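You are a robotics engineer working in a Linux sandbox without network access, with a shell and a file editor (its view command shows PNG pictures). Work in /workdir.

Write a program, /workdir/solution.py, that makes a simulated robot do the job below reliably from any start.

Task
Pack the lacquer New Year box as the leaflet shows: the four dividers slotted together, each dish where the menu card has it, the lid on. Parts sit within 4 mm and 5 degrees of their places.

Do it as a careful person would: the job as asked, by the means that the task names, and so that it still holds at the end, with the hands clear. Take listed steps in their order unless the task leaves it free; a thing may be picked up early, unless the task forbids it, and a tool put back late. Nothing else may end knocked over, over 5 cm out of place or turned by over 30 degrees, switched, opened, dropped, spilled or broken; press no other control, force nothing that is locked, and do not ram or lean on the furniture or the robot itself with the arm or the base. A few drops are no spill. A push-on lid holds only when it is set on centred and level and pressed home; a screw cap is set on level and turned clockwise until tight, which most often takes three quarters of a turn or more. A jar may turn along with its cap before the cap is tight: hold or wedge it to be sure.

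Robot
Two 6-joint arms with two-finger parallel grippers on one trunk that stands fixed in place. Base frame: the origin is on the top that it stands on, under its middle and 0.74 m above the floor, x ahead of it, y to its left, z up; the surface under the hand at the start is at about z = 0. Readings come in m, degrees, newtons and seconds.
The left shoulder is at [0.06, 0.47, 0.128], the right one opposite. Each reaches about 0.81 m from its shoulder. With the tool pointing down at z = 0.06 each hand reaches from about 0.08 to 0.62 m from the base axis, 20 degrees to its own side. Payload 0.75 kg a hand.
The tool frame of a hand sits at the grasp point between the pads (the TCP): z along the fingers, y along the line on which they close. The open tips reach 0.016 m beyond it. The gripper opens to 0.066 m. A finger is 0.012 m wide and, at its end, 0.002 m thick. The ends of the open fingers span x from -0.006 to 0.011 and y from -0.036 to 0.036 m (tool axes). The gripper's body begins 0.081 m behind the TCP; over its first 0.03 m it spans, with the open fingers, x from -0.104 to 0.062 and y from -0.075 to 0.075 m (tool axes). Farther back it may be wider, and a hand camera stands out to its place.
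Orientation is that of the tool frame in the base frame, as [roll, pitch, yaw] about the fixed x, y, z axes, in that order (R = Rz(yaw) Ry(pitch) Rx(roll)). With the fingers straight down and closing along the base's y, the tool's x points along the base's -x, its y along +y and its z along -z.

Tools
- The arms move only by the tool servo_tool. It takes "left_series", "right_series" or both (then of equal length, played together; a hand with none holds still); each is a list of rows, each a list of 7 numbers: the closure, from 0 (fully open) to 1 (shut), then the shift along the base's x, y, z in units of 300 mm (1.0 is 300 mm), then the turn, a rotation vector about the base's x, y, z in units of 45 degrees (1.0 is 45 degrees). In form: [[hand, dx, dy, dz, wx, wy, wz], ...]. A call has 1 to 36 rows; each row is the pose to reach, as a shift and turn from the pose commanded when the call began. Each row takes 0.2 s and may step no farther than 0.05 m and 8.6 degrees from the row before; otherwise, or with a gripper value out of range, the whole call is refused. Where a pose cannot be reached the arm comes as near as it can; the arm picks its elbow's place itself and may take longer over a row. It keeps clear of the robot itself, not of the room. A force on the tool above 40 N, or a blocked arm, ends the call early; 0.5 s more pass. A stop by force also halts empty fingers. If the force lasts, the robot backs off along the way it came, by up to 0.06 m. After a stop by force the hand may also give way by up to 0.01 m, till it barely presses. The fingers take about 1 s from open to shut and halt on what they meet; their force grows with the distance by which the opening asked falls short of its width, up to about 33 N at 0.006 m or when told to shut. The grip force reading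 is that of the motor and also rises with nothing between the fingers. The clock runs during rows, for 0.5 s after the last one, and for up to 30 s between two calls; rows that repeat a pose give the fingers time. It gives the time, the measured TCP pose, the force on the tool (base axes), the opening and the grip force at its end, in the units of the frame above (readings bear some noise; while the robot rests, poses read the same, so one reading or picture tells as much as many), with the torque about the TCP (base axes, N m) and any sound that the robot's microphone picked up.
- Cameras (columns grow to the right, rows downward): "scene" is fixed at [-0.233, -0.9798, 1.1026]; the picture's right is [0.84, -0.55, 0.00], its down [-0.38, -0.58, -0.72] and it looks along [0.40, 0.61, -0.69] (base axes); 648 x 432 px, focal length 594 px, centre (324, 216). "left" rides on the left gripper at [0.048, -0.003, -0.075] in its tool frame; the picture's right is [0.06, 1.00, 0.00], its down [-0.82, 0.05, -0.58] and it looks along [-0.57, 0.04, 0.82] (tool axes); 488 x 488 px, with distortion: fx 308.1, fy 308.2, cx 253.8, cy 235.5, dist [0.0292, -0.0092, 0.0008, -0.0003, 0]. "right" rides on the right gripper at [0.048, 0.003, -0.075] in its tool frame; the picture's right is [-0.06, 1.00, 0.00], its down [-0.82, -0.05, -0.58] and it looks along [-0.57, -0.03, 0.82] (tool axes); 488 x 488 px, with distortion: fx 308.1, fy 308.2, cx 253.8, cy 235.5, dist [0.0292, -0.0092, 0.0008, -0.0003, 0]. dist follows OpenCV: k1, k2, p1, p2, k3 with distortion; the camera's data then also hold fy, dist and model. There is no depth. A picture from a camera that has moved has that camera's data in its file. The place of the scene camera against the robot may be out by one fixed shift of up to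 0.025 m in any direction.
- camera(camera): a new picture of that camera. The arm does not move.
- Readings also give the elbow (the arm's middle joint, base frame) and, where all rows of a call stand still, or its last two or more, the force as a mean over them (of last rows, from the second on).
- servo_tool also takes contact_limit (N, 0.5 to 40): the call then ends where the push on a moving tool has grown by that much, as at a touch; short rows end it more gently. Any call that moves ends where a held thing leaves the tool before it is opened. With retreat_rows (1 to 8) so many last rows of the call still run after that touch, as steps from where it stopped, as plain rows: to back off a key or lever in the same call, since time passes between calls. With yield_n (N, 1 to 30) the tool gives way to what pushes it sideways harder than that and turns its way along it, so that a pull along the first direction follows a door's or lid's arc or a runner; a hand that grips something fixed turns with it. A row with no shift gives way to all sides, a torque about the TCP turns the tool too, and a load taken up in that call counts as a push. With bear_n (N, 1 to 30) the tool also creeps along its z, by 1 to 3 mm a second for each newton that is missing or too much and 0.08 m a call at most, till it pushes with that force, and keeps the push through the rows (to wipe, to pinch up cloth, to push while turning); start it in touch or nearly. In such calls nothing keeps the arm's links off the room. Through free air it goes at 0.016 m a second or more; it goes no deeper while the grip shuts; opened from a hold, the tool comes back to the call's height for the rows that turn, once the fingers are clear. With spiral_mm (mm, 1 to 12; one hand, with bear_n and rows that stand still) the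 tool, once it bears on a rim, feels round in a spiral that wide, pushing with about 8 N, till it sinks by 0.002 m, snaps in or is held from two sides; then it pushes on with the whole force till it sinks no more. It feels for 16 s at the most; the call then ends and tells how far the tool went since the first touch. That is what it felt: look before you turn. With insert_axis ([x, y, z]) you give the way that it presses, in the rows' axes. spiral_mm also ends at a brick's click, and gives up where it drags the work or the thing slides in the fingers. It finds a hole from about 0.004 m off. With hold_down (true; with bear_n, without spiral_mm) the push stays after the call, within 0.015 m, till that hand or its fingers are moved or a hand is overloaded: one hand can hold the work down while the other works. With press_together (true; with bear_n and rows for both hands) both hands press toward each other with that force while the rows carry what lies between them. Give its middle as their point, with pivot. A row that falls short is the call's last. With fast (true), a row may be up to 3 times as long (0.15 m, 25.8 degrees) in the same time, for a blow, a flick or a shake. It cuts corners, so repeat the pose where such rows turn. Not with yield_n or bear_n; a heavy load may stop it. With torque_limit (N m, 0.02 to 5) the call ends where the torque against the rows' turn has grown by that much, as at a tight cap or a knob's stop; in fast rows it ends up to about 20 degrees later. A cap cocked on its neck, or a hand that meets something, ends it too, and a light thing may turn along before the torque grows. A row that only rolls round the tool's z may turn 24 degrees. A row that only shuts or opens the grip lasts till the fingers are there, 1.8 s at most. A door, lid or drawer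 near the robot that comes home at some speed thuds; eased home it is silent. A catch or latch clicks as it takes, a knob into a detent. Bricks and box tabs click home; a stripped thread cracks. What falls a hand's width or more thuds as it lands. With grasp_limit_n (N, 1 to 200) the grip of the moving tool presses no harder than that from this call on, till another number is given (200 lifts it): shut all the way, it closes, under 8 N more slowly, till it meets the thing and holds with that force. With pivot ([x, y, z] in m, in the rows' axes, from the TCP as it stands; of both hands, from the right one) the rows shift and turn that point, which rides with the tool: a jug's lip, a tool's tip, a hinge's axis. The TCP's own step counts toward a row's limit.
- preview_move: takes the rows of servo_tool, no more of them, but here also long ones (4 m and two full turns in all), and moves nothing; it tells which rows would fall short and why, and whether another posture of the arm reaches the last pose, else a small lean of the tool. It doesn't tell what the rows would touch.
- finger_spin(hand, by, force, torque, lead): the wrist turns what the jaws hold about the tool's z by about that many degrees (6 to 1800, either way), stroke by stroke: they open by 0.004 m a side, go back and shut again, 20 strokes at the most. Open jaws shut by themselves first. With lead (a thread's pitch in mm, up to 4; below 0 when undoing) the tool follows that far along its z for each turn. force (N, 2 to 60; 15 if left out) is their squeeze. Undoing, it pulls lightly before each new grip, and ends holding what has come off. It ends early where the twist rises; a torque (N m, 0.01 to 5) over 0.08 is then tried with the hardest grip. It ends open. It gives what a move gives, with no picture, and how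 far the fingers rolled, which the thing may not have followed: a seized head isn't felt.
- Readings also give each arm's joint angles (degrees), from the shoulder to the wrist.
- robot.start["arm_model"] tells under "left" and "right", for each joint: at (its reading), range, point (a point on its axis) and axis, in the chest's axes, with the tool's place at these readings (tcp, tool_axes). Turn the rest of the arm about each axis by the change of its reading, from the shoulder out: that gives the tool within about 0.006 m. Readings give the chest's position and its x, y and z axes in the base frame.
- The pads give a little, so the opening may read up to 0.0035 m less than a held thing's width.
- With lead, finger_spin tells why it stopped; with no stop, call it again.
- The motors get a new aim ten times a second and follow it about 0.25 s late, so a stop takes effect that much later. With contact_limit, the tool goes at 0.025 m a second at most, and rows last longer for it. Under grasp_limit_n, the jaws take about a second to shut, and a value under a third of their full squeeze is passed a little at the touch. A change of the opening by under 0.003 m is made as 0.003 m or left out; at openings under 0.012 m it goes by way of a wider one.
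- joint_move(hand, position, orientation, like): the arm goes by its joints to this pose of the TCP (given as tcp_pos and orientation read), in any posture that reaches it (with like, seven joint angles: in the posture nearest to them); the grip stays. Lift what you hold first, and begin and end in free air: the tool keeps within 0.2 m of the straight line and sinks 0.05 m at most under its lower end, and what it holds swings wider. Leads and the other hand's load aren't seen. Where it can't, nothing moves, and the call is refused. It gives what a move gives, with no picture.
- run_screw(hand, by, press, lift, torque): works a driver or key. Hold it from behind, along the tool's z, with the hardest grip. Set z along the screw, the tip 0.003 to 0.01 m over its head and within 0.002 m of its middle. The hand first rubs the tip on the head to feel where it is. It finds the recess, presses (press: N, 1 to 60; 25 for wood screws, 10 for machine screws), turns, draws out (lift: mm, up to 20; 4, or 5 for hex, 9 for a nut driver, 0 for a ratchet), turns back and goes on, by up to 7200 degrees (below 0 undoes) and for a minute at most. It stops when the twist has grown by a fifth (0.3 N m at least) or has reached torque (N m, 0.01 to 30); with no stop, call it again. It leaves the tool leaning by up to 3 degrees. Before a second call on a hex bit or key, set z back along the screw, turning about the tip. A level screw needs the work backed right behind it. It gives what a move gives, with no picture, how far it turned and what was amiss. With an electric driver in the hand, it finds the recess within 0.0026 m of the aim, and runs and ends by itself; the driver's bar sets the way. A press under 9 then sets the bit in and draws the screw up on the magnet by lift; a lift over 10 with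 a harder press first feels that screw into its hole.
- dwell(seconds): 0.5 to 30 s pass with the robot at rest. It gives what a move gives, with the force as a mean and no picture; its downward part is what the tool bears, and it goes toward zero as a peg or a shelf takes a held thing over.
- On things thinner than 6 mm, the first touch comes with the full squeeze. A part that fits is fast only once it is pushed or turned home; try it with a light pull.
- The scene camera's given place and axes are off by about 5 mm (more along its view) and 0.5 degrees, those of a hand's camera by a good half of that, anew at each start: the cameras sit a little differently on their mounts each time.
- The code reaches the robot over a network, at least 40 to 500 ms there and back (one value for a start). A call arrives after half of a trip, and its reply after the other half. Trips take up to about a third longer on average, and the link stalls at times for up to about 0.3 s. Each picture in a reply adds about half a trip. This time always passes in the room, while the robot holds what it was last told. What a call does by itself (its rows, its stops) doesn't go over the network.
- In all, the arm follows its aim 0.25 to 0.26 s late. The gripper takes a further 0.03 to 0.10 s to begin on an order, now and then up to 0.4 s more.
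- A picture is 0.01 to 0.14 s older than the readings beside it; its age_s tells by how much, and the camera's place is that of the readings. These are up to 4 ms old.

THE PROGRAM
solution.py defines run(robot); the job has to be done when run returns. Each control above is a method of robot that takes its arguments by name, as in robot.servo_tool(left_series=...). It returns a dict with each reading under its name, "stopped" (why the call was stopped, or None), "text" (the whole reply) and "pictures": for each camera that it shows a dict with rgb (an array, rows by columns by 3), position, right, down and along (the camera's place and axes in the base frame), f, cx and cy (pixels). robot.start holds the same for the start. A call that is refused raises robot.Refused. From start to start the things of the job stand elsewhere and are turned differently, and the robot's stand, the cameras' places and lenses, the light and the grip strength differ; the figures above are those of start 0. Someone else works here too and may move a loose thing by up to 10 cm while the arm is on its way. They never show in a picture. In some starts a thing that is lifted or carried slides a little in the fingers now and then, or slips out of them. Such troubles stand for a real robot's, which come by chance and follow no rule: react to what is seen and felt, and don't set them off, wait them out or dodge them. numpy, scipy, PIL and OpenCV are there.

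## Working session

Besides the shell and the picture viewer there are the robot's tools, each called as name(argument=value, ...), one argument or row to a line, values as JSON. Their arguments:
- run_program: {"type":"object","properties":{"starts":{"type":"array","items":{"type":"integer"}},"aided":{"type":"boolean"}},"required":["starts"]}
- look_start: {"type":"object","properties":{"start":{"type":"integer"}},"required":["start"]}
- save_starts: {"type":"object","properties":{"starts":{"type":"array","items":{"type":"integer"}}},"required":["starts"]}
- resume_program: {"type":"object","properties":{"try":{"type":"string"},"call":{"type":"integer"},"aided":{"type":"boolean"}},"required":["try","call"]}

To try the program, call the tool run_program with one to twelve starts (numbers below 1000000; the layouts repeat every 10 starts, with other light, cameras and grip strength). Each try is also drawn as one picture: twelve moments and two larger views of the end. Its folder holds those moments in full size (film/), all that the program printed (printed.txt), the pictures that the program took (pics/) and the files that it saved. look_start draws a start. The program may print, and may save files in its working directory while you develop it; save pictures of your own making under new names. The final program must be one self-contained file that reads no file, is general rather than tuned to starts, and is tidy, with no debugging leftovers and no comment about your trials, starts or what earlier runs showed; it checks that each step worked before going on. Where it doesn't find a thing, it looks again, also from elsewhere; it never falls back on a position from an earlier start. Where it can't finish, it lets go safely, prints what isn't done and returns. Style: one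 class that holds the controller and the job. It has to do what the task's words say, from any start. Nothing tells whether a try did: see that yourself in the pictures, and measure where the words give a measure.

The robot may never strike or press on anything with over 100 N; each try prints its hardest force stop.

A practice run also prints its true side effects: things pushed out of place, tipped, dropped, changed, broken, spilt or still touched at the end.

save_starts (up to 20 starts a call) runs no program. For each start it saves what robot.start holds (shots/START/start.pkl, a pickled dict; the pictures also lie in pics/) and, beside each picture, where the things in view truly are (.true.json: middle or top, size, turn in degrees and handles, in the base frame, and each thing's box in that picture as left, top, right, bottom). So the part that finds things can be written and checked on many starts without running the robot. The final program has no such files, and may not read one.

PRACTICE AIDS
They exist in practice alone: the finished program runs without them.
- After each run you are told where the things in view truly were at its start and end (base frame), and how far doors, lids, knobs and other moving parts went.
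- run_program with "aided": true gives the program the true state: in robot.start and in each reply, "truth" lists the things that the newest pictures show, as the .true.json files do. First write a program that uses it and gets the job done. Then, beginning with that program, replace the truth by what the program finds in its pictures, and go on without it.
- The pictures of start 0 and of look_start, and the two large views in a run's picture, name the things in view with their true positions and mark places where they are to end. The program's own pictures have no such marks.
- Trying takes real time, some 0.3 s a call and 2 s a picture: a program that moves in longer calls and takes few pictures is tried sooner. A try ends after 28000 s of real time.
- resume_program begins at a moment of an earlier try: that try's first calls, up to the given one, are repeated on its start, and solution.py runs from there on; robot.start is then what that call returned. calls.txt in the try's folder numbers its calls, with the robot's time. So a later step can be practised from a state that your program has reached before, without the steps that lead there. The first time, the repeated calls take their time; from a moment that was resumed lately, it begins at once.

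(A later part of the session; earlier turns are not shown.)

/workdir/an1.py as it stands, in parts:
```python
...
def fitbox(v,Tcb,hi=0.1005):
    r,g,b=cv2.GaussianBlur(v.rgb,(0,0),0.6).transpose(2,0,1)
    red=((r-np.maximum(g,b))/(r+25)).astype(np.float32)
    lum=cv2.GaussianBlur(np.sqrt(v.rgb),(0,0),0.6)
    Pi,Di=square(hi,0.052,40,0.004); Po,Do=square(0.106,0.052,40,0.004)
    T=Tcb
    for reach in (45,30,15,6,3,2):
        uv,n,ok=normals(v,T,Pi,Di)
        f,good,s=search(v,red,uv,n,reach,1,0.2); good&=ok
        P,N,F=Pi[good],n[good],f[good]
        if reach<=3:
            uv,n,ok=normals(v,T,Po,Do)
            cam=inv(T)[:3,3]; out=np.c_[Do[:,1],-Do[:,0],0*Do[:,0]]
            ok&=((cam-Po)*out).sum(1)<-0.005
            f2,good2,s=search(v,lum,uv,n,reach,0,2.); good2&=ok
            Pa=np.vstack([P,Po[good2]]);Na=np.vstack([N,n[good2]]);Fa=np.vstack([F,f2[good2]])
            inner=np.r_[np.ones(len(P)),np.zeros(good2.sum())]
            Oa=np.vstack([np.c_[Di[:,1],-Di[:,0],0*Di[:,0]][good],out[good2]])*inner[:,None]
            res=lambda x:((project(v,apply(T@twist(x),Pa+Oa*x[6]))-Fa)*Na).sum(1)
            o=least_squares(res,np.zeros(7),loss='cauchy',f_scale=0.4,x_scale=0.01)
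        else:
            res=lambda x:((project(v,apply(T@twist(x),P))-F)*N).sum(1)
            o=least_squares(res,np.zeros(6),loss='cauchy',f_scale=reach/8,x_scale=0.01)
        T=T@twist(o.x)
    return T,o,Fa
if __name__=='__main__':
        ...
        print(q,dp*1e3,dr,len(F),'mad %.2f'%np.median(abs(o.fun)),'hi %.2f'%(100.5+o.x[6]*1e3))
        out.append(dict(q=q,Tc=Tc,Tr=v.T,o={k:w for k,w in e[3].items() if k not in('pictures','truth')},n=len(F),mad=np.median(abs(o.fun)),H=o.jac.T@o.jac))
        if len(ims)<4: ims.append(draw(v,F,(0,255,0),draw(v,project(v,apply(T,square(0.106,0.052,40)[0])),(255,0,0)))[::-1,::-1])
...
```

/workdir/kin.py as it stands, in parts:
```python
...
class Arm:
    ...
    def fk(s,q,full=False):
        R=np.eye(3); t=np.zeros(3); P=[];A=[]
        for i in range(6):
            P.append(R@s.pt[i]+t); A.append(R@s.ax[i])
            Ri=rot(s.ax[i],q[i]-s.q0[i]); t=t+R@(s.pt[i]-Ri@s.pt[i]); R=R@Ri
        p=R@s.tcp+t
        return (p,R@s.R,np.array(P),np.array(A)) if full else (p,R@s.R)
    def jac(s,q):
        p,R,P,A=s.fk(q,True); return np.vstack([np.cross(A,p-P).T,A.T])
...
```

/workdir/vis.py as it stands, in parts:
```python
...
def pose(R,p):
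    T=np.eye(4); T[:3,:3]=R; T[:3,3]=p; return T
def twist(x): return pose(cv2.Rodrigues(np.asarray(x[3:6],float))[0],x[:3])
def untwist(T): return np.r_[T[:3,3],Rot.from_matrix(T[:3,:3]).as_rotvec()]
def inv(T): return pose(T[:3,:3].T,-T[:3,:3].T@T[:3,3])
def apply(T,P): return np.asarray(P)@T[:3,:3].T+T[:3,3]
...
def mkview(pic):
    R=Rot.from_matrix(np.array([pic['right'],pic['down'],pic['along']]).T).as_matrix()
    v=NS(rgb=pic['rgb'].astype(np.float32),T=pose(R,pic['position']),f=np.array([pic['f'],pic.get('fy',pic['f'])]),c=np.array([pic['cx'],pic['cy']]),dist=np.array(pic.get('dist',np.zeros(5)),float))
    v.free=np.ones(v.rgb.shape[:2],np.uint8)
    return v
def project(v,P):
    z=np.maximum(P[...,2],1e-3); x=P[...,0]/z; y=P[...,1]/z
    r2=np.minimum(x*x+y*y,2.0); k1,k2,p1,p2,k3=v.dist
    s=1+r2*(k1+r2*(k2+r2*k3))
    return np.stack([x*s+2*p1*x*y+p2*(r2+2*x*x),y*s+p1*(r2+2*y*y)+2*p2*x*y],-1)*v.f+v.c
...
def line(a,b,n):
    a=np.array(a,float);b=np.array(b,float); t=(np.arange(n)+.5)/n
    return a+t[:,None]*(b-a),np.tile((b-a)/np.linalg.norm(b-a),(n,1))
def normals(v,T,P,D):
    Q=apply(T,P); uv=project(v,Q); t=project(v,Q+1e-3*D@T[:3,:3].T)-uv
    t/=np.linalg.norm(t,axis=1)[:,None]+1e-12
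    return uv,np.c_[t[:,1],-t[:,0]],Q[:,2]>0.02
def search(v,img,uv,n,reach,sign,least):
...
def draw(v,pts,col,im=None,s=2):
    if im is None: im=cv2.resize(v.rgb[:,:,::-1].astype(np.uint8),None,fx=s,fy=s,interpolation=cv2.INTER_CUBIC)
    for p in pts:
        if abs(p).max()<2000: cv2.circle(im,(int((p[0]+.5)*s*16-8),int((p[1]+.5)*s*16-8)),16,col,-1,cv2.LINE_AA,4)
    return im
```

View /workdir/v/a.png

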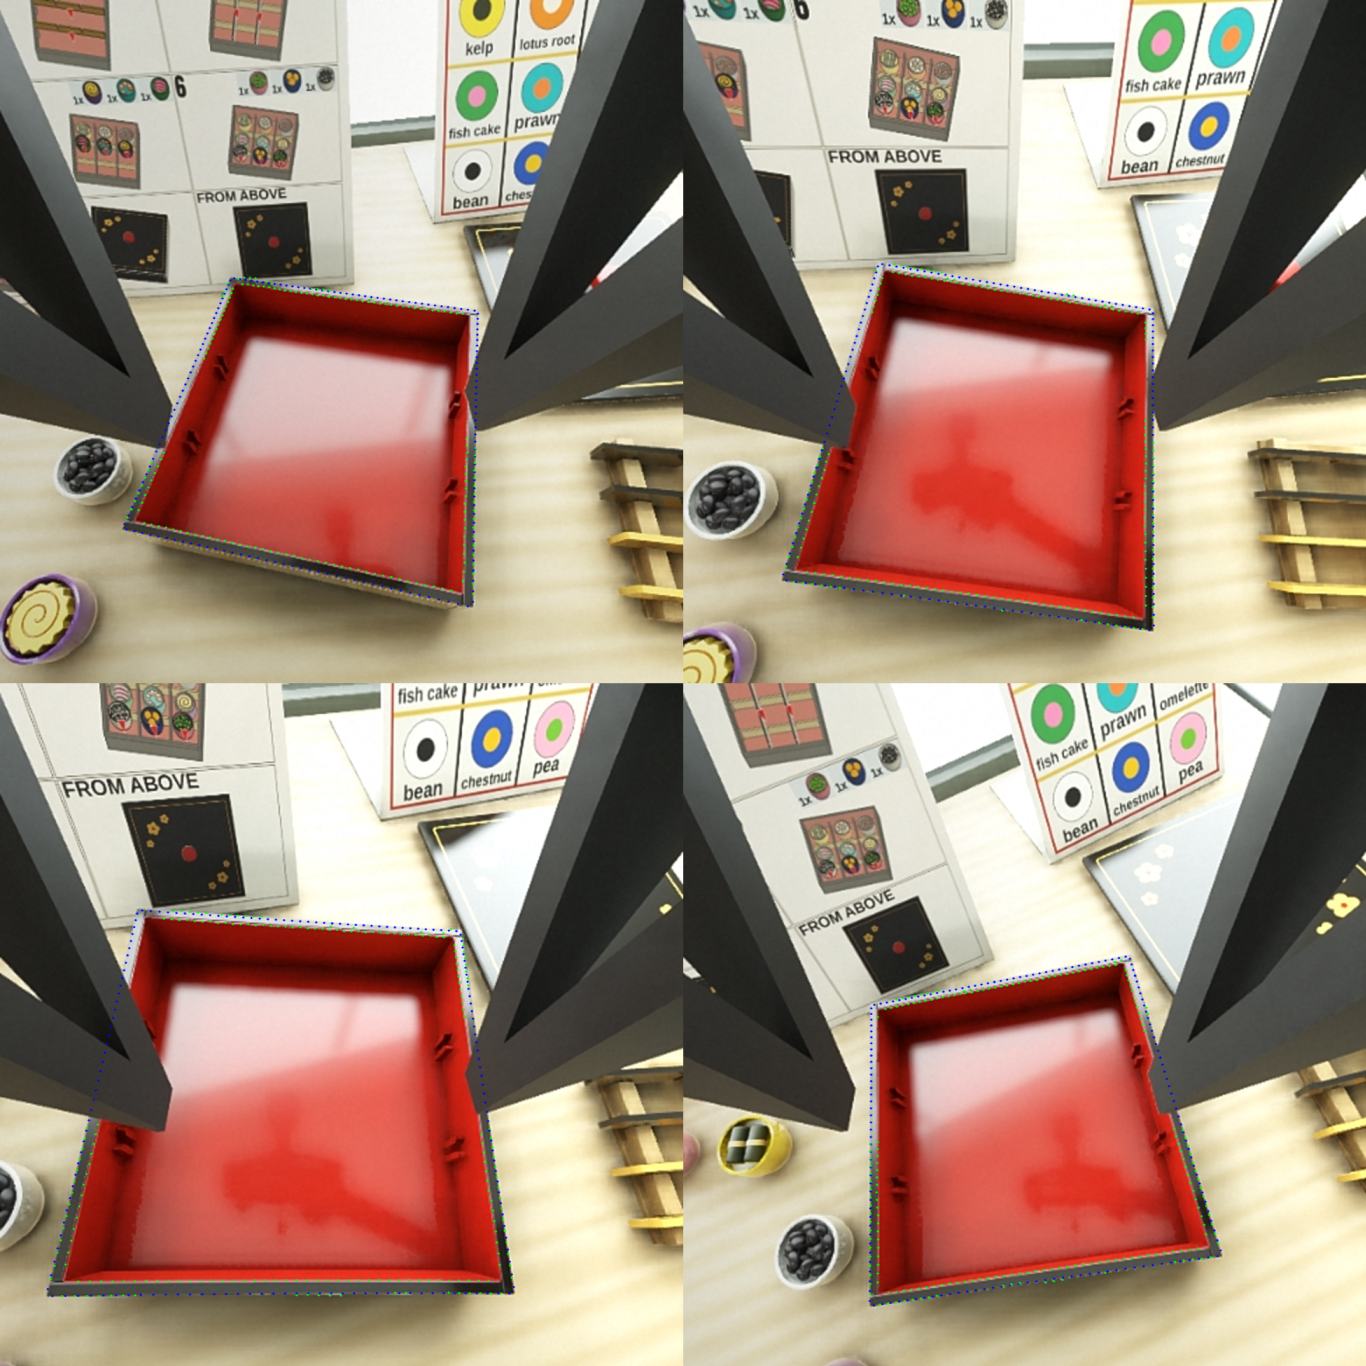

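```bash
cd /workdir; python3 - <<'EOF'
import re
s=open('an1.py').read()
s=s.replace("return T,o,Fa","v.obs=(Pa+Oa*0.0001,Na,Fa,inner)\n    return T,o,Fa").replace("H=o.jac.T@o.jac)","H=o.jac.T@o.jac,obs=v.obs,f=v.f,c=v.c,dist=v.dist)")
open('an1.py','w').write(s)
EOF
for i in 1 2 8; do python3 an1.py runs/004_start$i > /tmp/o$i; done
cat > an2.py <<'EOF'
import pickle,sys
from vis import *
from kin import *
np.set_printoptions(precision=2,suppress=True,linewidth=200)
for D in sys.argv[1:]:
    st,Tb,O=pickle.load(open(D+'/fit.pkl','rb'))
    O=O[:43]
    a=Arm(st,'right')
    for o in O:
        o['qr']=np.radians(o['q']); p,R,P,A=a.fk(o['qr'],True); o['Tt']=pose(R,p); o['M']=inv(o['Tt'])@o['Tr']
    print('cov',np.sqrt(np.diag(np.linalg.inv(O[0]['H'])))*0.3*np.r_[1e3,1e3,1e3,57,57,57,1e3])
    def model(x,o,mode):
        q=o['qr']; p,R,P,A=a.fk(q,True)
        dq=x[:6].copy()
        g=np.array([0,0,-1.])
        com=(P[4]+p)/2
        lever=np.array([np.cross(com-P[i],g)@A[i] for i in range(6)])
        if 'g' in mode: dq+=x[18:24]*lever/0.3
        if 's' in mode: dq+=x[30:36]*(q-a.q0)
        p,R=a.fk(q+dq)
        return pose(R,p)@o['M']@twist(x[6:12])
    for mode in ('','g','gi','gs','gsi'):
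        def res(x,split=False):
            out=[]
            B=Tb@twist(x[12:18]*[1,1,1,'b' not in mode,'b' not in mode,1])
            for o in O:
                v=NS(f=o['f'],c=o['c'],dist=o['dist'])
                if 'i' in mode: v=NS(f=o['f']*(1+x[24:26]),c=o['c']+x[26:28]*300,dist=o['dist']+np.r_[x[28:30],0,0,0])
                P,N,F,_=o['obs']; P,N,F=P[::2],N[::2],F[::2]
                out.append(((project(v,apply(inv(model(x,o,mode))@B,P))-F)*N).sum(1))
            return out if split else np.r_[np.concatenate(out),x*10]
        r=least_squares(res,np.zeros(36),loss='soft_l1',f_scale=0.5,x_scale=0.01,max_nfev=20)
        x=r.x
        print(D,mode,'mad %.2f'%np.median(abs(r.fun)),'dq',np.degrees(x[:6]),'mount',x[6:9]*1e3,np.degrees(x[9:12]),'box',x[12:15]*1e3,np.degrees(x[15:18]),'g',np.degrees(x[18:24]),'intr',x[24:30]*[308,308,300,300,1,1],'s',x[30:36]*100)
        if mode=='gs' and D==sys.argv[1]:
            B=Tb@twist(x[12:18])
            for o in O:
                E=inv(B)@model(x,o,mode)@inv(o['Tc'])@Tb
                print('   ',o['q'],(apply(E,[0,0,0.052])-[0,0,0.052])*1e3,np.degrees(untwist(E)[3:]))
EOF
python3 an2.py runs/004_start1 runs/004_start2 runs/004_start8
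```

```text
cov [0.11 0.08 0.2  0.13 0.08 0.04 0.09]
runs/004_start1  mad 0.33 dq [-0.63 -1.17 -0.31  2.53 -0.73 -1.31] mount [ 1.29 -1.94  5.47] [ 0.18 -1.96  2.68] box [4.56 5.26 6.15] [ 0.86 -0.6   0.68] g [0. 0. 0. 0. 0. 0.] intr [0. 0. 0. 0. 0. 0.] s [0. 0. 0. 0. 0. 0.]
runs/004_start1 g mad 0.32 dq [-0.62 -0.83 -0.9   2.51 -0.74 -1.64] mount [ 1.61 -2.78  6.87] [ 0.21 -2.16  2.96] box [4.6  5.41 2.51] [ 0.63 -0.51  0.67] g [0.   0.   0.49 0.71 0.4  0.01] intr [0. 0. 0. 0. 0. 0.] s [0. 0. 0. 0. 0. 0.]
runs/004_start1 gi mad 0.30 dq [-0.6  -1.03 -0.66  2.5  -0.68 -1.41] mount [ 1.35 -3.06  7.2 ] [ 0.1  -2.25  2.78] box [4.61 5.51 4.14] [ 0.73 -0.62  0.65] g [0.   0.02 0.23 0.57 0.62 0.01] intr [-1.17 -0.76 -1.55  0.24  0.   -0.  ] s [0. 0. 0. 0. 0. 0.]
runs/004_start1 gs mad 0.31 dq [-0.62  0.57 -1.99  2.5  -1.05 -2.03] mount [ 1.96 -3.11  7.73] [ 0.24 -2.39  3.25] box [ 5.37  7.3  -3.8 ] [ 0.33 -0.39  0.67] g [ 0.   -0.38  1.35 -0.57  1.42  0.  ] intr [-0. -0. -0. -0. -0.  0.] s [-0.49  0.57  0.43 -0.98  0.83 -0.08]
    [57.   5.  78.1 -0.1 97.6 57. ] [ 0.08  0.09 -0.34] [-0.1  -0.03 -0.07]
    [ 49.   26.1  49.2   6.  117.5  56.4] [ 0.4   0.09 -0.16] [-0.11  0.55  0.03]
    [ 49.6  18.9  70.2   5.4 101.4  61.7] [ 0.16  0.22 -0.19] [-0.06  0.29  0.03]
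    [46.2  6.9 74.8 10.4 95.9 66.1] [ 0.31  0.3  -0.47] [-0.2   0.47  0.08]
    [52.9 15.4 79.4 -0.2 84.7 76.6] [-0.11 -0.61  0.18] [ 0.35 -0.05  0.04]
    [ 36.3  19.   69.7  24.9 101.   69.5] [ 0.15 -0.05 -0.07] [ 0.08  0.27 -0.09]
    [40.4 14.6 74.8 18.4 92.5 71.9] [ 0.2   0.08 -0.39] [ 0.01  0.41 -0.02]
    [50.  13.5 82.9 -0.4 84.6 75.8] [-0.06  0.01 -0.56] [-0.04  0.15 -0.02]
    [54.2  7.1 85.5 -0.5 88.  75.7] [-0.01 -0.24  0.04] [ 0.26 -0.14  0.08]
    [53.8 14.4 79.4 -0.4 86.5 71.1] [-0.05 -0.35  0.08] [ 0.4  -0.07  0.01]
    [45.4  3.9 90.3  6.8 83.8 57.9] [0.08 0.4  0.05] [-0.32  0.41  0.07]
    [57.8  8.3 78.7 -0.1 92.7 66.5] [ 0.15 -0.39 -0.11] [ 0.05 -0.2  -0.03]
    [ 35.6  22.5  70.7  20.2 102.1  43. ] [ 0.79 -0.14 -0.59] [-0.09  0.84 -0.01]
    [51.1 17.4 75.9 -0.3 97.1 50.7] [ 0.03 -0.29  0.51] [ 0.31  0.08 -0.02]
    [51.3 11.6 80.5  0.  89.2 46.9] [-0.21 -0.2   0.01] [ 0.24 -0.05 -0.04]
    [ 51.6  16.1  59.2   3.9 115.   44.2] [-0.1   0.25 -0.02] [-0.22  0.24 -0.01]
    [50.7  8.4 91.2  0.3 81.4 37.7] [-0.32 -0.38  0.02] [ 0.26 -0.35 -0.1 ]
    [ 41.8  13.8  68.8  11.3 106.9  27.8] [ 0.2   0.07 -0.05] [-0.03  0.45  0.02]
    [52.4 11.7 82.4 -0.7 91.6 30.7] [-0.26 -0.35  0.1 ] [ 0.49 -0.43 -0.09]
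    [49.4  8.3 82.3  0.1 91.2 23.6] [ 0.08  0.29 -0.04] [-0.36  0.13 -0.05]
    [52.3 12.9 82.3 -2.5 88.3 22.7] [-0.4  -0.27  0.07] [ 0.18 -0.41 -0.16]
    [ 49.6  30.6  42.5   0.1 125.3  15.6] [ 0.31 -0.19  0.05] [0.05 0.68 0.06]
    [52.   2.1 98.6  0.  75.2 14.9] [-0.17  0.66  2.42] [-1.73 -0.57 -0.04]
    [ 48.5  -2.3 101.1   0.8  76.5   6.9] [0.02 0.57 1.05] [-1.36 -0.4   0.17]
    [ 45.3   0.1 100.6   1.6  74.5  -0.9] [-0.31 -0.5   0.32] [-0.17 -0.32 -0.19]
    [ 49.   16.7  63.1   1.  110.   -0.6] [0.3  0.16 0.44] [-0.29  0.62  0.  ]
    [ 41.1   4.6  97.6   2.9  74.3 -14. ] [0.27 0.24 0.02] [-0.11  0.2  -0.13]
    [ 40.    1.2 100.5   3.3  74.6 -19.2] [ 0.2   0.28 -0.04] [-0.12  0.19 -0.1 ]
    [ 50.3  12.   87.   -5.5  85.7 -12.8] [ 0.26  0.35 -0.3 ] [-0.21  0.38 -0.  ]
    [ 44.8   1.1  95.6   3.5  80.4 -23. ] [ 0.28  1.03 -0.86] [-0.56  0.53  0.13]
    [ 40.8   0.6  93.5   4.3  84.  -30.9] [ 0.14  0.22 -0.33] [-0.13  0.55  0.13]
    [ 38.    6.1  96.5   5.1  73.9 -39. ] [ 0.24  2.16 -0.66] [-0.4   0.51  0.02]
    [ 41.9   2.7 103.5   5.1  72.2 -39.5] [-0.12 -0.25  0.05] [ 0.04 -0.05 -0.2 ]
    [ 42.4  32.2  39.6  -0.5 122.2 -40.3] [ 0.2  -0.51  0.24] [ 0.3  -0.37  0.04]
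    [ 60.2  27.1  65.9 -15.3 105.9 -32.1] [ 0.39  0.08 -0.42] [-0.1   0.4   0.02]
    [ 46.9   6.4  84.9  -5.2  88.5 -46.6] [-0.18 -0.28 -0.41] [ 0.31  0.07 -0.2 ]
    [ 38.2   2.4  98.4   5.7  79.6 -60.1] [-0.36 -0.01  0.06] [ 0.02 -0.5  -0.13]
    [ 48.1  20.5  72.8  -0.7  97.4 -52.4] [ 1.07  0.57 -0.97] [-0.25  1.35  0.01]
    [ 39.2   7.2  93.5   5.7  80.3 -67.5] [-0.63 -0.38  0.3 ] [ 0.07 -0.84 -0.19]
    [ 57.8  13.9  70.4 -19.7 103.5 -57.5] [ 0.38  0.01 -0.32] [ 0.05  0.63 -0.02]
    [ 50.8  17.5  70.   -5.8  99.9 -63.6] [ 0.77  0.54 -0.53] [-0.44  0.99  0.19]
    [ 38.7   8.8  95.4   5.9  78.3 -81.2] [-1.41 -0.04  0.53] [ 0.18 -1.38 -0.09]
    [ 33.9   1.6  99.6   5.7  78.3 -56.2] [-0.49  0.14 -0.06] [-0.02 -0.33 -0.16]
runs/004_start1 gsi mad 0.29 dq [-0.58  0.13 -1.86  2.48 -0.9  -2.6 ] mount [ 2.27 -3.76  8.65] [-0.08 -2.94  3.74] box [ 5.13  6.8  -4.21] [ 0.28 -0.43  0.63] g [ 0.   -0.16  1.2   0.02  2.11  0.  ] intr [ 0.48  0.44 -1.6   2.04 -0.   -0.  ] s [-0.15  0.84  0.78 -0.78  1.07 -0.1 ]
cov [0.1  0.07 0.17 0.11 0.06 0.04 0.09]
runs/004_start2  mad 0.48 dq [ 0.27 -0.02 -0.23 -0.73 -1.35  5.96] mount [-7.24 -1.73  6.04] [ 0.16  6.79 -9.72] box [ 6.16 -0.99 -0.8 ] [ 0.06  0.14 -0.15] g [0. 0. 0. 0. 0. 0.] intr [0. 0. 0. 0. 0. 0.] s [0. 0. 0. 0. 0. 0.]
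runs/004_start2 g mad 0.47 dq [ 0.26  1.01 -0.82 -0.73 -1.36  6.17] mount [-7.23 -2.75  7.83] [ 0.2   6.9  -9.92] box [ 6.61 -0.7  -7.34] [-0.22  0.53 -0.15] g [ 0.   -0.19  0.3   0.82  1.05  0.  ] intr [0. 0. 0. 0. 0. 0.] s [0. 0. 0. 0. 0. 0.]
runs/004_start2 gi mad 0.46 dq [ 0.24  0.84 -0.51 -0.71 -1.45  8.21] mount [-8.57 -2.57  9.3 ] [  0.21   8.11 -11.66] box [ 7.44 -0.22 -4.27] [-0.09  0.29 -0.13] g [-0.   -0.27  0.04  0.21  0.77  0.  ] intr [-2.26 -1.6   0.32 -0.83 -0.01  0.  ] s [0. 0. 0. 0. 0. 0.]
runs/004_start2 gs mad 0.45 dq [ 0.28  0.6  -0.57 -0.73 -1.26  2.82] mount [-4.77 -3.8   9.51] [ 0.27  5.01 -7.17] box [  6.35  -0.92 -13.84] [-0.52  1.01 -0.17] g [ 0.    0.58 -0.24 -4.34  2.58 -0.  ] intr [ 0. -0.  0.  0. -0.  0.] s [ 0.25 -0.54  0.51 -3.22  0.33 -0.11]
runs/004_start2 gsi mad 0.45 dq [ 0.29 -0.18 -0.29 -0.73 -1.07  5.12] mount [-6.61 -4.22 11.15] [-0.15  6.44 -9.06] box [  5.92  -1.54 -11.23] [-0.47  0.91 -0.17] g [ 0.    0.78 -0.44 -2.39  2.41 -0.01] intr [-0.3   0.15  0.33  1.92 -0.02  0.  ] s [ 0.91 -0.26  0.83 -1.81  0.44 -0.11]
cov [0.1  0.07 0.17 0.12 0.07 0.04 0.09]
runs/004_start8  mad 0.32 dq [-1.03  0.31  0.41  5.09 -1.45 -3.82] mount [ 4.6   0.62 -0.47] [-0.46 -3.2   4.66] box [-2.56  7.51 -6.79] [-0.11  0.48  0.85] g [0. 0. 0. 0. 0. 0.] intr [0. 0. 0. 0. 0. 0.] s [0. 0. 0. 0. 0. 0.]
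runs/004_start8 g mad 0.31 dq [-1.03 -0.03  0.36  5.1  -1.45 -4.1 ] mount [ 4.87  1.06 -1.22] [-0.49 -3.36  4.88] box [-2.34  7.67 -4.42] [0.04 0.33 0.85] g [ 0.    0.08  0.08 -0.54 -0.46 -0.04] intr [0. 0. 0. 0. 0. 0.] s [0. 0. 0. 0. 0. 0.]
runs/004_start8 gi mad 0.30 dq [-1.02  0.1   0.26  5.08 -1.39 -3.32] mount [ 4.29 -0.04  0.32] [-0.52 -3.08  4.22] box [-1.98  8.02 -4.58] [0.02 0.3  0.84] g [ 0.   -0.05  0.08 -0.37 -0.09 -0.06] intr [-1.29 -0.56 -1.05 -0.34  0.01 -0.01] s [0. 0. 0. 0. 0. 0.]
runs/004_start8 gs mad 0.31 dq [-1.05 -0.14  0.22  5.1  -1.17 -5.38] mount [ 5.84  1.32 -1.2 ] [-0.46 -4.11  5.96] box [-3.08  6.75 -3.15] [-0.03  0.43  0.87] g [-0.    0.06  0.04  0.54 -1.27  0.  ] intr [-0.  0.  0. -0.  0. -0.] s [ 0.35  0.49  0.23  0.67 -0.26  0.14]
runs/004_start8 gsi mad 0.30 dq [-1.03 -0.15  0.06  5.08 -1.07 -4.56] mount [5.18 0.32 0.03] [-0.64 -3.8   5.27] box [-2.66  7.2  -3.74] [-0.07  0.41  0.85] g [-0.    0.09  0.04  1.85 -0.77 -0.02] intr [-0.28  0.18 -1.04  0.79  0.   -0.01] s [ 0.4   0.43  0.38  1.31 -0.15  0.11]
```

```bash
cd /workdir; cat > an3.py <<'EOF'
import pickle,sys
from vis import *
from kin import *
np.set_printoptions(precision=2,suppress=True,linewidth=220)
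D=sys.argv[1]
st,Tb,O=pickle.load(open(D+'/fit.pkl','rb'))
O=O[:43]
a=Arm(st,'right')
for o in O:
    o['qr']=np.radians(o['q']); p,R,P,A=a.fk(o['qr'],True); o['Tt']=pose(R,p); o['M']=inv(o['Tt'])@o['Tr']
def model(x,o):
    p,R=a.fk(o['qr']+x[:6]); return pose(R,p)@o['M']@twist(x[6:12])
def res(x,split=False):
    out=[]; B=Tb@twist(x[12:18])
    for o in O:
        v=NS(f=o['f'],c=o['c'],dist=o['dist'])
        P,N,F,inner=o['obs']
        side=np.where(abs(P[:,0])>abs(P[:,1]),np.where(P[:,0]>0,0,2),np.where(P[:,1]>0,1,3))+4*(inner==0)
        P=P+np.array([[1,0,0],[0,1,0],[-1,0,0],[0,-1,0]]*2)[side]*x[18:26][side][:,None]+np.array([0,0,1])*(x[26]*(inner>0))[:,None]
        r=((project(v,apply(inv(model(x,o))@B,P))-F)*N).sum(1)
        out.append([np.median(r[side==k]) if (side==k).sum()>3 else np.nan for k in range(8)] if split else r[::2])
    return out if split else np.r_[np.concatenate(out),x*30]
r=least_squares(res,np.zeros(27),loss='soft_l1',f_scale=0.5,x_scale=0.01,max_nfev=20)
print(np.median(abs(r.fun)),r.x[18:]*1e3,r.x[12:15]*1e3,np.degrees(r.x[15:18]),r.x[6:9]*1e3)
for o,m in zip(O,res(r.x,True)): print(o['q'],np.array(m),(o['Tr'][:3,3]-Tb[:3,3]).round(2))
EOF
python3 an3.py runs/004_start1
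```

```text
0.25823604736939765 [-15.   -12.6   14.1   12.22 -14.   -12.88  14.03  12.19   0.05] [18.15 17.98  5.22] [ 0.59 -0.55  0.8 ] [-0.46 -1.91  6.11]
[57.   5.  78.1 -0.1 97.6 57. ] [-0.1  -0.55 -0.1  -0.38  0.02 -0.07   nan -0.29] [-0.14  0.    0.33]
[ 49.   26.1  49.2   6.  117.5  56.4] [ 0.12  0.26 -0.21  0.16  0.03  0.01 -0.24 -0.09] [-0.06  0.03  0.34]
[ 49.6  18.9  70.2   5.4 101.4  61.7] [-0.06  0.49  0.04 -0.15  0.03 -0.13  0.09 -0.05] [-0.07  0.03  0.28]
[46.2  6.9 74.8 10.4 95.9 66.1] [-0.09  0.19 -0.08 -0.2  -0.22  0.05 -0.06 -0.26] [-0.08  0.    0.35]
[52.9 15.4 79.4 -0.2 84.7 76.6] [ 0.29 -0.83  0.33  0.44  0.17 -0.27  0.36  0.39] [-0.08  0.05  0.25]
[ 36.3  19.   69.7  24.9 101.   69.5] [-0.05  0.66  0.12  0.1    nan  0.21  0.11  0.01] [-0.01  0.    0.31]
[40.4 14.6 74.8 18.4 92.5 71.9] [-0.19  0.52  0.07  0.02 -0.06  0.05  0.06 -0.3 ] [-0.03  0.01  0.3 ]
[50.  13.5 82.9 -0.4 84.6 75.8] [-0.4  -1.07  0.39 -0.4  -0.25  0.04  0.2  -0.3 ] [-0.07  0.03  0.25]
[54.2  7.1 85.5 -0.5 88.  75.7] [ 0.16 -0.62 -0.22 -0.09 -0.01 -0.22   nan  0.05] [-0.11  0.02  0.28]
[53.8 14.4 79.4 -0.4 86.5 71.1] [ 0.28 -0.01  0.29 -0.08  0.16  0.15  0.16 -0.04] [-0.09  0.05  0.26]
[45.4  3.9 90.3  6.8 83.8 57.9] [-0.11  0.31  0.33 -0.26 -0.06  0.22  0.48 -0.22] [-0.08 -0.02  0.28]
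[57.8  8.3 78.7 -0.1 92.7 66.5] [ 0.33 -0.69 -0.13  0.12 -0.02 -0.31   nan  0.09] [-0.13  0.03  0.31]
[ 35.6  22.5  70.7  20.2 102.1  43. ] [ 0.29  0.5  -0.46  1.17  0.38 -0.39 -0.53  0.23] [-0.01 -0.02  0.27]
[51.1 17.4 75.9 -0.3 97.1 50.7] [ 0.41  0.14 -0.12  0.43  0.39 -0.27  0.48  0.41] [-0.08  0.01  0.26]
[51.3 11.6 80.5  0.  89.2 46.9] [ 0.14 -0.14  0.13 -0.16  0.02  0.2   0.32 -0.06] [-0.08  0.    0.27]
[ 51.6  16.1  59.2   3.9 115.   44.2] [-0.29 -0.51  0.28 -0.02 -0.15  0.06  0.27 -0.06] [-0.1   0.    0.36]
[50.7  8.4 91.2  0.3 81.4 37.7] [ 0.83 -0.42  0.43  0.05  0.12 -0.01  0.45  0.2 ] [-0.09 -0.02  0.24]
[ 41.8  13.8  68.8  11.3 106.9  27.8] [-0.13 -0.35  0.08  0.17 -0.21  0.06  0.13 -0.07] [-0.05 -0.04  0.33]
[52.4 11.7 82.4 -0.7 91.6 30.7] [ 0.72 -0.15  0.06 -0.14  0.48  0.77  0.3  -0.16] [-0.09 -0.01  0.27]
[49.4  8.3 82.3  0.1 91.2 23.6] [-0.13 -0.57 -0.37 -0.58  0.11 -0.15 -0.41 -0.41] [-0.08 -0.03  0.29]
[52.3 12.9 82.3 -2.5 88.3 22.7] [ 0.88 -0.49  0.1  -0.71  0.38  0.37  0.08  0.29] [-0.08 -0.01  0.26]
[ 49.6  30.6  42.5   0.1 125.3  15.6] [-0.2  -0.38 -0.19 -0.05 -0.09 -0.1  -0.22 -0.  ] [-0.04  0.    0.34]
[52.   2.1 98.6  0.  75.2 14.9] [ 1.03 -0.24 -0.22 -1.22  0.2   0.75 -0.36  0.08] [-0.11 -0.05  0.24]
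[ 48.5  -2.3 101.1   0.8  76.5   6.9] [ 0.63 -0.4   0.05 -1.61 -0.27  0.58 -0.01   nan] [-0.1  -0.08  0.26]
[ 45.3   0.1 100.6   1.6  74.5  -0.9] [ 0.68 -0.59  0.16  0.62 -0.03  0.24  0.23   nan] [-0.08 -0.09  0.24]
[ 49.   16.7  63.1   1.  110.   -0.6] [-0.07 -0.19  0.02 -0.15 -0.13 -0.14  0.02  0.01] [-0.06 -0.04  0.34]
[ 41.1   4.6  97.6   2.9  74.3 -14. ] [ 0.05 -0.46 -0.17 -0.64  0.11 -0.   -0.15   nan] [-0.04 -0.1   0.23]
[ 40.    1.2 100.5   3.3  74.6 -19.2] [-0.04 -0.34 -0.15 -0.51  0.07  0.04 -0.08   nan] [-0.05 -0.12  0.24]
[ 50.3  12.   87.   -5.5  85.7 -12.8] [ 0.01 -0.85 -0.02 -0.89 -0.25 -0.27 -0.2  -0.92] [-0.05 -0.05  0.24]
[ 44.8   1.1  95.6   3.5  80.4 -23. ] [-0.28 -0.35 -0.09 -2.85   nan -0.3  -0.2    nan] [-0.06 -0.1   0.26]
[ 40.8   0.6  93.5   4.3  84.  -30.9] [-0.02  0.12  0.17 -0.31   nan -0.08  0.2    nan] [-0.04 -0.12  0.28]
[ 38.    6.1  96.5   5.1  73.9 -39. ] [-0.1   0.48  0.13   nan   nan  0.01  0.19   nan] [-0.01 -0.11  0.22]
[ 41.9   2.7 103.5   5.1  72.2 -39.5] [-0.66 -0.03  0.23  0.51   nan -0.15  0.53   nan] [-0.04 -0.11  0.21]
[ 42.4  32.2  39.6  -0.5 122.2 -40.3] [ 1.11  0.5  -0.43  0.99 -0.43  0.   -0.49  0.34] [ 0.04 -0.05  0.33]
[ 60.2  27.1  65.9 -15.3 105.9 -32.1] [-0.09  0.52 -0.1    nan   nan  0.03 -0.2    nan] [-0.05  0.01  0.26]
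[ 46.9   6.4  84.9  -5.2  88.5 -46.6] [ 0.19  0.64  0.03  0.62   nan -0.02  0.14 -0.04] [-0.02 -0.09  0.29]
[ 38.2   2.4  98.4   5.7  79.6 -60.1] [-0.23  0.83 -0.28  0.3    nan  0.01 -0.11   nan] [-0.01 -0.13  0.24]
[ 48.1  20.5  72.8  -0.7  97.4 -52.4] [-0.34  0.7  -0.2   0.36   nan -0.13 -0.09   nan] [ 0.   -0.04  0.25]
[ 39.2   7.2  93.5   5.7  80.3 -67.5] [-0.28  0.86 -0.36  0.57 -0.32  0.16 -0.28   nan] [ 0.01 -0.11  0.23]
[ 57.8  13.9  70.4 -19.7 103.5 -57.5] [-0.1   0.36 -0.22 -0.03 -0.17 -0.1  -0.21 -0.1 ] [-0.03 -0.04  0.33]
[ 50.8  17.5  70.   -5.8  99.9 -63.6] [-0.31  0.51 -0.06  0.72   nan  0.04 -0.01 -0.  ] [ 0.   -0.04  0.29]
[ 38.7   8.8  95.4   5.9  78.3 -81.2] [-0.7   0.84 -0.23  0.9    nan  0.37 -0.07  0.03] [ 0.02 -0.11  0.21]
[ 33.9   1.6  99.6   5.7  78.3 -56.2] [-0.61  0.56 -0.23  0.21   nan  0.01  0.13   nan] [-0.01 -0.15  0.24]
```

```bash
cd /workdir; python3 -c "
import pickle,numpy as np
L=pickle.load(open('runs/004_start2/log.pkl','rb'))
M=[e for e in L if e[0]=='move' and e[1]=='right']
ks=set()
for e in M: ks|=set(e[4])
print(ks-set(M[0][4]))
print([l for l in M[21][4]['text'].split('\n') if not l.startswith(('left','chest'))])
"
cat > an4.py <<'EOF'
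import pickle,sys,glob
from vis import *
np.set_printoptions(precision=2,suppress=True,linewidth=220)
def toolT(o,h): return pose(Rot.from_euler('xyz',o[h+'_orientation'],degrees=True).as_matrix(),o[h+'_tcp_pos'])
Ms={'left':[],'right':[]}
for i in range(20):
    s=pickle.load(open(f'shots/{i}/start.pkl','rb'))
    for h in Ms: Ms[h].append(untwist(inv(toolT(s,h))@mkview(s['pictures'][h]).T))
for h in Ms:
    m=np.array(Ms[h]); print(h,m.mean(0)*1e3,m.std(0)*1e3); print(twist(m.mean(0)).round(4).tolist())
M={h:twist(np.mean(Ms[h],0)) for h in Ms}
L=pickle.load(open('runs/005_start2/log.pkl','rb'))
P=[e for e in L if e[0]=='pic' and e[1]=='right']
v=mkview(P[0][2]['pictures']['right'])
W=[0.066, 0.0531, 0.0399, 0.0261, 0.0129, 0.0039]
def tri(pts,side):
    def res(x): return np.concatenate([project(v,apply(inv(M['right']),x+[0,side*W[k]/2,0]))-uv for k,uv in pts.items()])
    r=least_squares(res,[0,0,0.]); return r.x*1e3,abs(r.fun).max()
print('A L',tri({0:(138,182),1:(648-488,180),2:(1157-976,180),3:(202,666-488),4:(712-488,665-488),5:(1217-976,664-488)},-1))
print('A R',tri({0:(357,171),1:(824-488,171),2:(1290-976,172),3:(290,661-488),4:(755-488,663-488),5:(1229-976,664-488)},1))
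print('B L',tri({0:(144,211),1:(652-488,209),2:(1161-976,208),3:(206,695-488)},-1))
print('B R',tri({0:(354,199),1:(821-488,200),2:(1287-976,201),3:(289,690-488)},1))
EOF
python3 an4.py
```

```text
{'right hand out of reach, approached as far as the arm can'}
['time: 45.2', 'right_tcp_pos: [0.3629, -0.127, 0.2413]', 'right_orientation: [-175.2, -14.4, -147.3]', 'right_force: [-5.2, -5.3, -4.3]', 'right_ft_torque: [0.02, -0.1, -0.03]', 'right_width: 0.066', 'right_gripper_force: 0.1', 'right_joint angles: [48.8, 37.0, 0.0, 33.0, -0.8, 125.1, 15.2]', 'right_elbow: [0.2101, -0.298, 0.3321]', 'right hand out of reach, approached as far as the arm can: row 3 (row 3: joint 5 at its end (1 is at the shoulder); short by 0.016 m and 3.0 degrees)', "right joints allow a turn about the tool's z of: [160.0, -190.0]"]
left [  47.64   -2.84  -75.33 -489.74 -461.99 1459.39] [0.8  0.66 0.14 0.88 0.99 0.95]
[[0.0598, -0.8167, -0.574, 0.0476], [0.9982, 0.0492, 0.034, -0.0028], [0.0005, -0.575, 0.8181, -0.0753], [0.0, 0.0, 0.0, 1.0]]
right [  47.56    2.83  -74.09 -468.9  -498.45 1574.21] [0.29 0.34 0.17 1.22 1.07 0.98]
[[-0.0598, -0.8165, -0.5742, 0.0476], [0.9982, -0.0486, -0.0347, 0.0028], [0.0004, -0.5752, 0.818, -0.0741], [0.0, 0.0, 0.0, 1.0]]
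A L (array([ 8.87, -1.84, 12.59]), np.float64(1.2950276915469487))
A R (array([ 9.09, -1.75, 11.85]), np.float64(1.1409353541843927))
B L (array([-0.48, -2.19, 11.31]), np.float64(0.6809109744705779))
B R (array([ 0.4 , -2.16, 10.12]), np.float64(0.26628132181053843))
```

```bash
cd /workdir; cat > an5.py <<'EOF'
import pickle,sys,glob
from vis import *
from scipy.sparse import lil_matrix
np.set_printoptions(precision=2,suppress=True,linewidth=220)
def toolT(o,h): return pose(Rot.from_euler('xyz',o[h+'_orientation'],degrees=True).as_matrix(),o[h+'_tcp_pos'])
L=pickle.load(open('runs/004_start2/log.pkl','rb'))
m=np.array([untwist(inv(toolT(e[3],'right'))@mkview(e[2]['pictures']['right']).T) for e in L if e[0]=='pic']); print(m.mean(0)*1e3,m.std(0)*1e3); MR=twist(m.mean(0)); print(MR.round(4))
L=pickle.load(open('runs/005_start2/log.pkl','rb'))
m=np.array([untwist(inv(toolT(e[3],'left'))@mkview(e[2]['pictures']['left']).T) for e in L if e[0]=='pic' and e[1]=='left']); print(m.mean(0)*1e3,m.std(0)*1e3); ML=twist(m.mean(0)); print(ML.round(4))
M={'left':ML,'right':MR}
V=[]
for e in L:
    if e[0]=='pic' and e[1]!='scene' and e[3][e[1]+'_width']>0.003: V.append((mkview(e[2]['pictures'][e[1]]),e[1],e[3][e[1]+'_width'],(2,e[1])))
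for i in range(20):
    s=pickle.load(open(f'shots/{i}/start.pkl','rb'))
    for h in M: V.append((mkview(s['pictures'][h]),h,s[h+'_width'],(i,h)))
keys=sorted(set(v[3] for v in V))
v=V[6][0]; W=[0.066, 0.0531, 0.0399, 0.0261, 0.0129, 0.0039]
# initial geometry (x, y beyond the pad, z): inner far edge, tip edge, outer near edge
G=np.array([[0,0,11.],[-14,1.5,-30], [9,0,12.],[0,0,11.], [9,2,12.],[18,14,-15]])*1e-3
X={k:np.zeros(6) for k in keys}; X[(2,'right')][:3]=[0,0.002,0]
def model(G,w):
    P=[];D=[]
    for s in (1,-1):
        for k in range(3):
            p,d=line((G[2*k]+[0,w/2,0])*[1,s,1],(G[2*k+1]+[0,w/2,0])*[1,s,1],(24,8,24)[k]); P.append(p);D.append(d*s*(1,1,-1)[k])
    return np.vstack(P),np.vstack(D)
ims=[]
for k in (6,8,11):
    v,h,w,key=V[k]; P,D=model(G,w); ims.append(draw(v,project(v,apply(inv(twist(X[key])@M[h]),P)),(0,0,255),s=1))
cv2.imwrite('v/a.png',np.hstack(ims))
pickle.dump((V,M),open('/tmp/fv.pkl','wb'))
EOF
python3 an5.py
```

```text
[  47.48    3.02  -73.98 -468.69 -498.62 1575.12] [0.3  0.23 0.18 0.69 0.68 0.59]
[[-0.06 -0.82 -0.57  0.05]
 [ 1.   -0.05 -0.04  0.  ]
 [ 0.   -0.58  0.82 -0.07]
 [ 0.    0.    0.    1.  ]]
[  48.03   -3.64  -76.   -489.41 -462.69 1459.36] [0.09 0.14 0.12 0.58 0.6  0.3 ]
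[[ 0.06 -0.82 -0.57  0.05]
 [ 1.    0.05  0.03 -0.  ]
 [ 0.   -0.58  0.82 -0.08]
 [ 0.    0.    0.    1.  ]]
```

View /workdir/v/a.png

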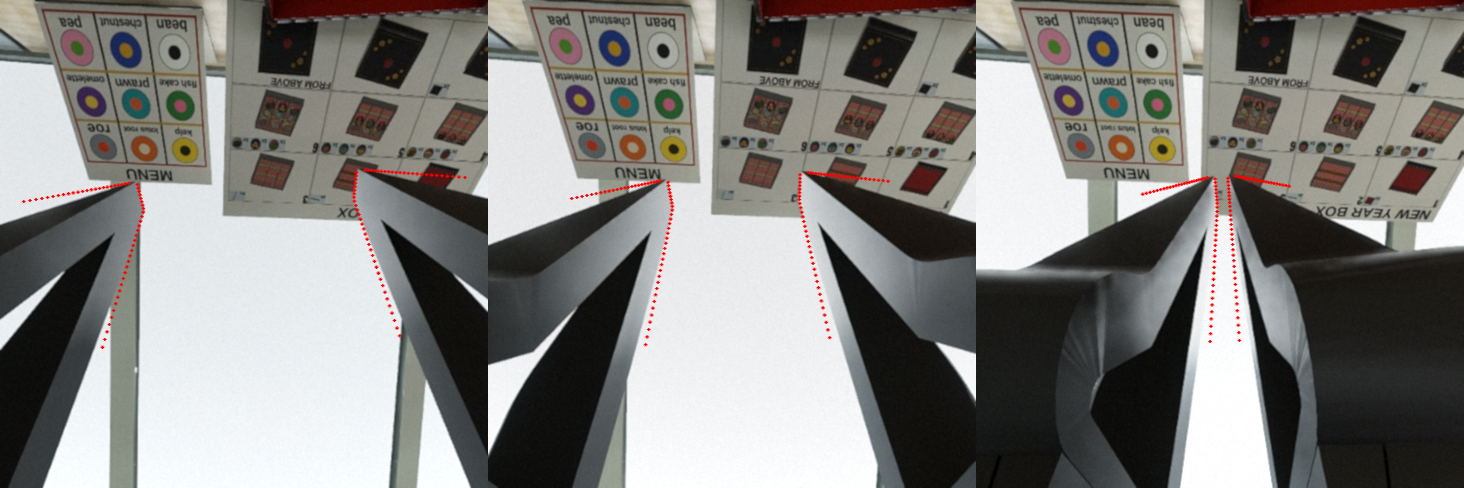

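```bash
cd /workdir; cat > an6.py <<'EOF'
import pickle,sys,glob
from vis import *
np.set_printoptions(precision=2,suppress=True,linewidth=220)
V,M=pickle.load(open('/tmp/fv.pkl','rb'))
M['left'][:3,3]=[0.048,-0.003,-0.075]; M['right'][:3,3]=[0.048,0.003,-0.075]
keys=sorted(set(v[3] for v in V))
G=np.array([[0,0,11.],[-14,1.5,-30], [9,0,12.],[0,0,11.], [9,2,12.],[15,14,-15]])*1e-3
X={k:np.zeros(6) for k in keys}; X[(2,'right')][:3]=[0,0.002,0]
def model(G,w):
    P=[];D=[]
    for s in (1,-1):
        for k in range(3):
            p,d=line((G[2*k]+[0,w/2,0])*[1,s,1],(G[2*k+1]+[0,w/2,0])*[1,s,1],(24,8,24)[k]); P.append(p);D.append(d*s*(1,1,-1)[k])
    return np.vstack(P),np.vstack(D)
# hand-picked silhouette points to start from: (view, side, line, u, v)
H=[(6,-1,0,52,487),(6,1,0,462,487),(6,-1,0,144,211),(6,1,0,354,199),(11,-1,0,204,487),(11,1,0,280,487),(8,-1,0,114,487),(8,1,0,380,487),(8,-1,0,185,208),(8,1,0,311,201),
   (6,-1,2,0,226),(6,1,2,487,203),(6,-1,2,138,182),(6,1,2,357,171),(11,-1,2,66,269),(11,1,2,422,250),(11,-1,2,238,177),(11,1,2,255,176),(8,-1,2,0,250),(8,1,2,487,224)]
def r0(x):
    g=x.reshape(6,3); out=[]
    for k,s,l,u,vv in H:
        v,h,w,key=V[k]; a,b=project(v,apply(inv(twist(X[key])@M[h]),(g[2*l:2*l+2]+[0,w/2,0])*[1,s,1])); t=(b-a)/np.linalg.norm(b-a)
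        out.append(t[0]*(vv-a[1])-t[1]*(u-a[0]))
    return np.r_[out,((g-G)*[100,100,3000]).ravel()]
r=least_squares(r0,G.ravel(),x_scale=.01); G=r.x.reshape(6,3); print(G*1e3,abs(r.fun).max())
for it,reach in enumerate((16,12,8,4,2,2,2)):
    OBS=[]
    for v,h,w,key in V:
        P,D=model(G,w); uv,n,ok=normals(v,inv(twist(X[key])@M[h]),P,D)
        f,good,s=search(v,cv2.GaussianBlur(v.rgb,(0,0),0.7),uv,n,reach,0,15); OBS.append((good&ok,n,f))
    def res(G,x,k):
        v,h,w,key=V[k]; g,n,f=OBS[k]; return ((project(v,apply(inv(twist(x)@M[h]),model(G,w)[0]))-f)*n).sum(1)[g]
    for key in keys:
        ks=[k for k in range(len(V)) if V[k][3]==key]
        X[key]=least_squares(lambda x:np.r_[np.concatenate([res(G,x,k) for k in ks]),x/np.r_[[.003]*3,[.005]*3]*.7],X[key],loss='cauchy',f_scale=max(.4,reach/6),x_scale=.01).x
    if it>=2:
        mean=np.mean([X[k] for k in keys],0); 
        for k in keys: X[k][[0,2]]-=mean[[0,2]]
        G=G-mean[:3]*[1,0,1]
        G0=G.copy()
        r=least_squares(lambda g:np.r_[np.concatenate([res(g.reshape(6,3),X[V[k][3]],k) for k in range(len(V))]),(g-G0.ravel())*1000],G.ravel(),loss='cauchy',f_scale=.4,x_scale=.01); G=r.x.reshape(6,3)
        print(np.median(abs(r.fun)),(G*1e3).ravel())
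A=np.array([X[k] for k in keys])*np.r_[[1e3]*3,[57.3]*3]
print(A[:12]); print(A.mean(0),A.std(0),A[::2].mean(0),A[1::2].mean(0))
ims=[]
for k in (6,8,11,14,15,17):
    v,h,w,key=V[k]; P,D=model(G,w); ims.append(draw(v,project(v,apply(inv(twist(X[key])@M[h]),P)),(0,255,255),s=1))
cv2.imwrite('v/a.png',np.vstack([np.hstack(ims[:3]),np.hstack(ims[3:])]))
print(Rot.from_matrix(M['left'][:3,:3]).as_rotvec().round(5).tolist(),Rot.from_matrix(M['right'][:3,:3]).as_rotvec().round(5).tolist())
EOF
python3 an6.py
```

```text
[[ -0.08   0.21  11.  ]
 [-13.66   2.89 -30.  ]
 [  9.     0.    12.  ]
 [  0.     0.    11.  ]
 [  8.92   0.77  12.  ]
 [ 13.95  13.93 -15.  ]] 10.462402245594816
0.21835910738364905 [  0.23  -0.21  15.32 -14.22   3.58 -25.37   9.35   0.06  15.21   0.37  -0.21  14.56   9.39   0.72  16.7   14.63  13.22 -10.84]
0.1355302297948634 [  0.28  -0.24  15.35 -14.45   3.72 -25.51   9.41   0.02  14.97   0.44  -0.24  14.36   9.36   0.81  16.71  14.73  13.01 -10.96]
0.11612733066706253 [  0.26  -0.23  15.38 -14.55   3.79 -25.47   9.41  -0.07  14.7    0.46  -0.22  14.37   9.31   0.9   16.77  14.78  12.99 -11.08]
0.11654634087186805 [  0.27  -0.22  15.43 -14.51   3.77 -25.55   9.43  -0.1   14.59   0.49  -0.23  14.33   9.23   1.1   16.83  14.8   13.   -11.15]
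0.11349560948650433 [  0.27  -0.23  15.44 -14.52   3.78 -25.56   9.44  -0.08  14.61   0.5   -0.23  14.3    9.16   1.27  16.88  14.81  12.99 -11.15]
[[ 1.22 -0.49 -0.54 -0.31  0.06 -0.29]
 [ 2.63 -0.58 -2.01 -0.14  0.39 -0.06]
 [-3.16  1.04  6.45 -0.26  0.06 -0.55]
 [-0.57 -1.53  4.19  0.34  0.35 -0.03]
 [-2.68  1.36 10.66 -0.66  0.37  0.56]
 [-0.3   1.98  4.36  0.02  0.51  0.05]
 [-0.92 -0.09  7.18 -1.08  0.42 -2.05]
 [ 4.4  -0.52 -5.21  0.3   0.4   0.39]
 [-2.17 -0.96  7.01  0.47  0.46  1.  ]
 [ 5.    0.43 -6.04  0.12  0.45  0.06]
 [-3.36 -2.68  3.35 -0.18  0.02 -0.18]
 [ 0.74 -1.65 -1.37 -0.04  0.33  0.22]]
[-0.    0.08  0.   -0.02 -0.15 -0.03] [2.34 1.53 4.14 0.83 1.59 0.63] [-0.32  0.49  1.33 -0.34  0.18 -0.09] [ 0.32 -0.32 -1.33  0.3  -0.49  0.02]
[-0.48941, -0.46269, 1.45936] [-0.46869, -0.49862, 1.57512]
```

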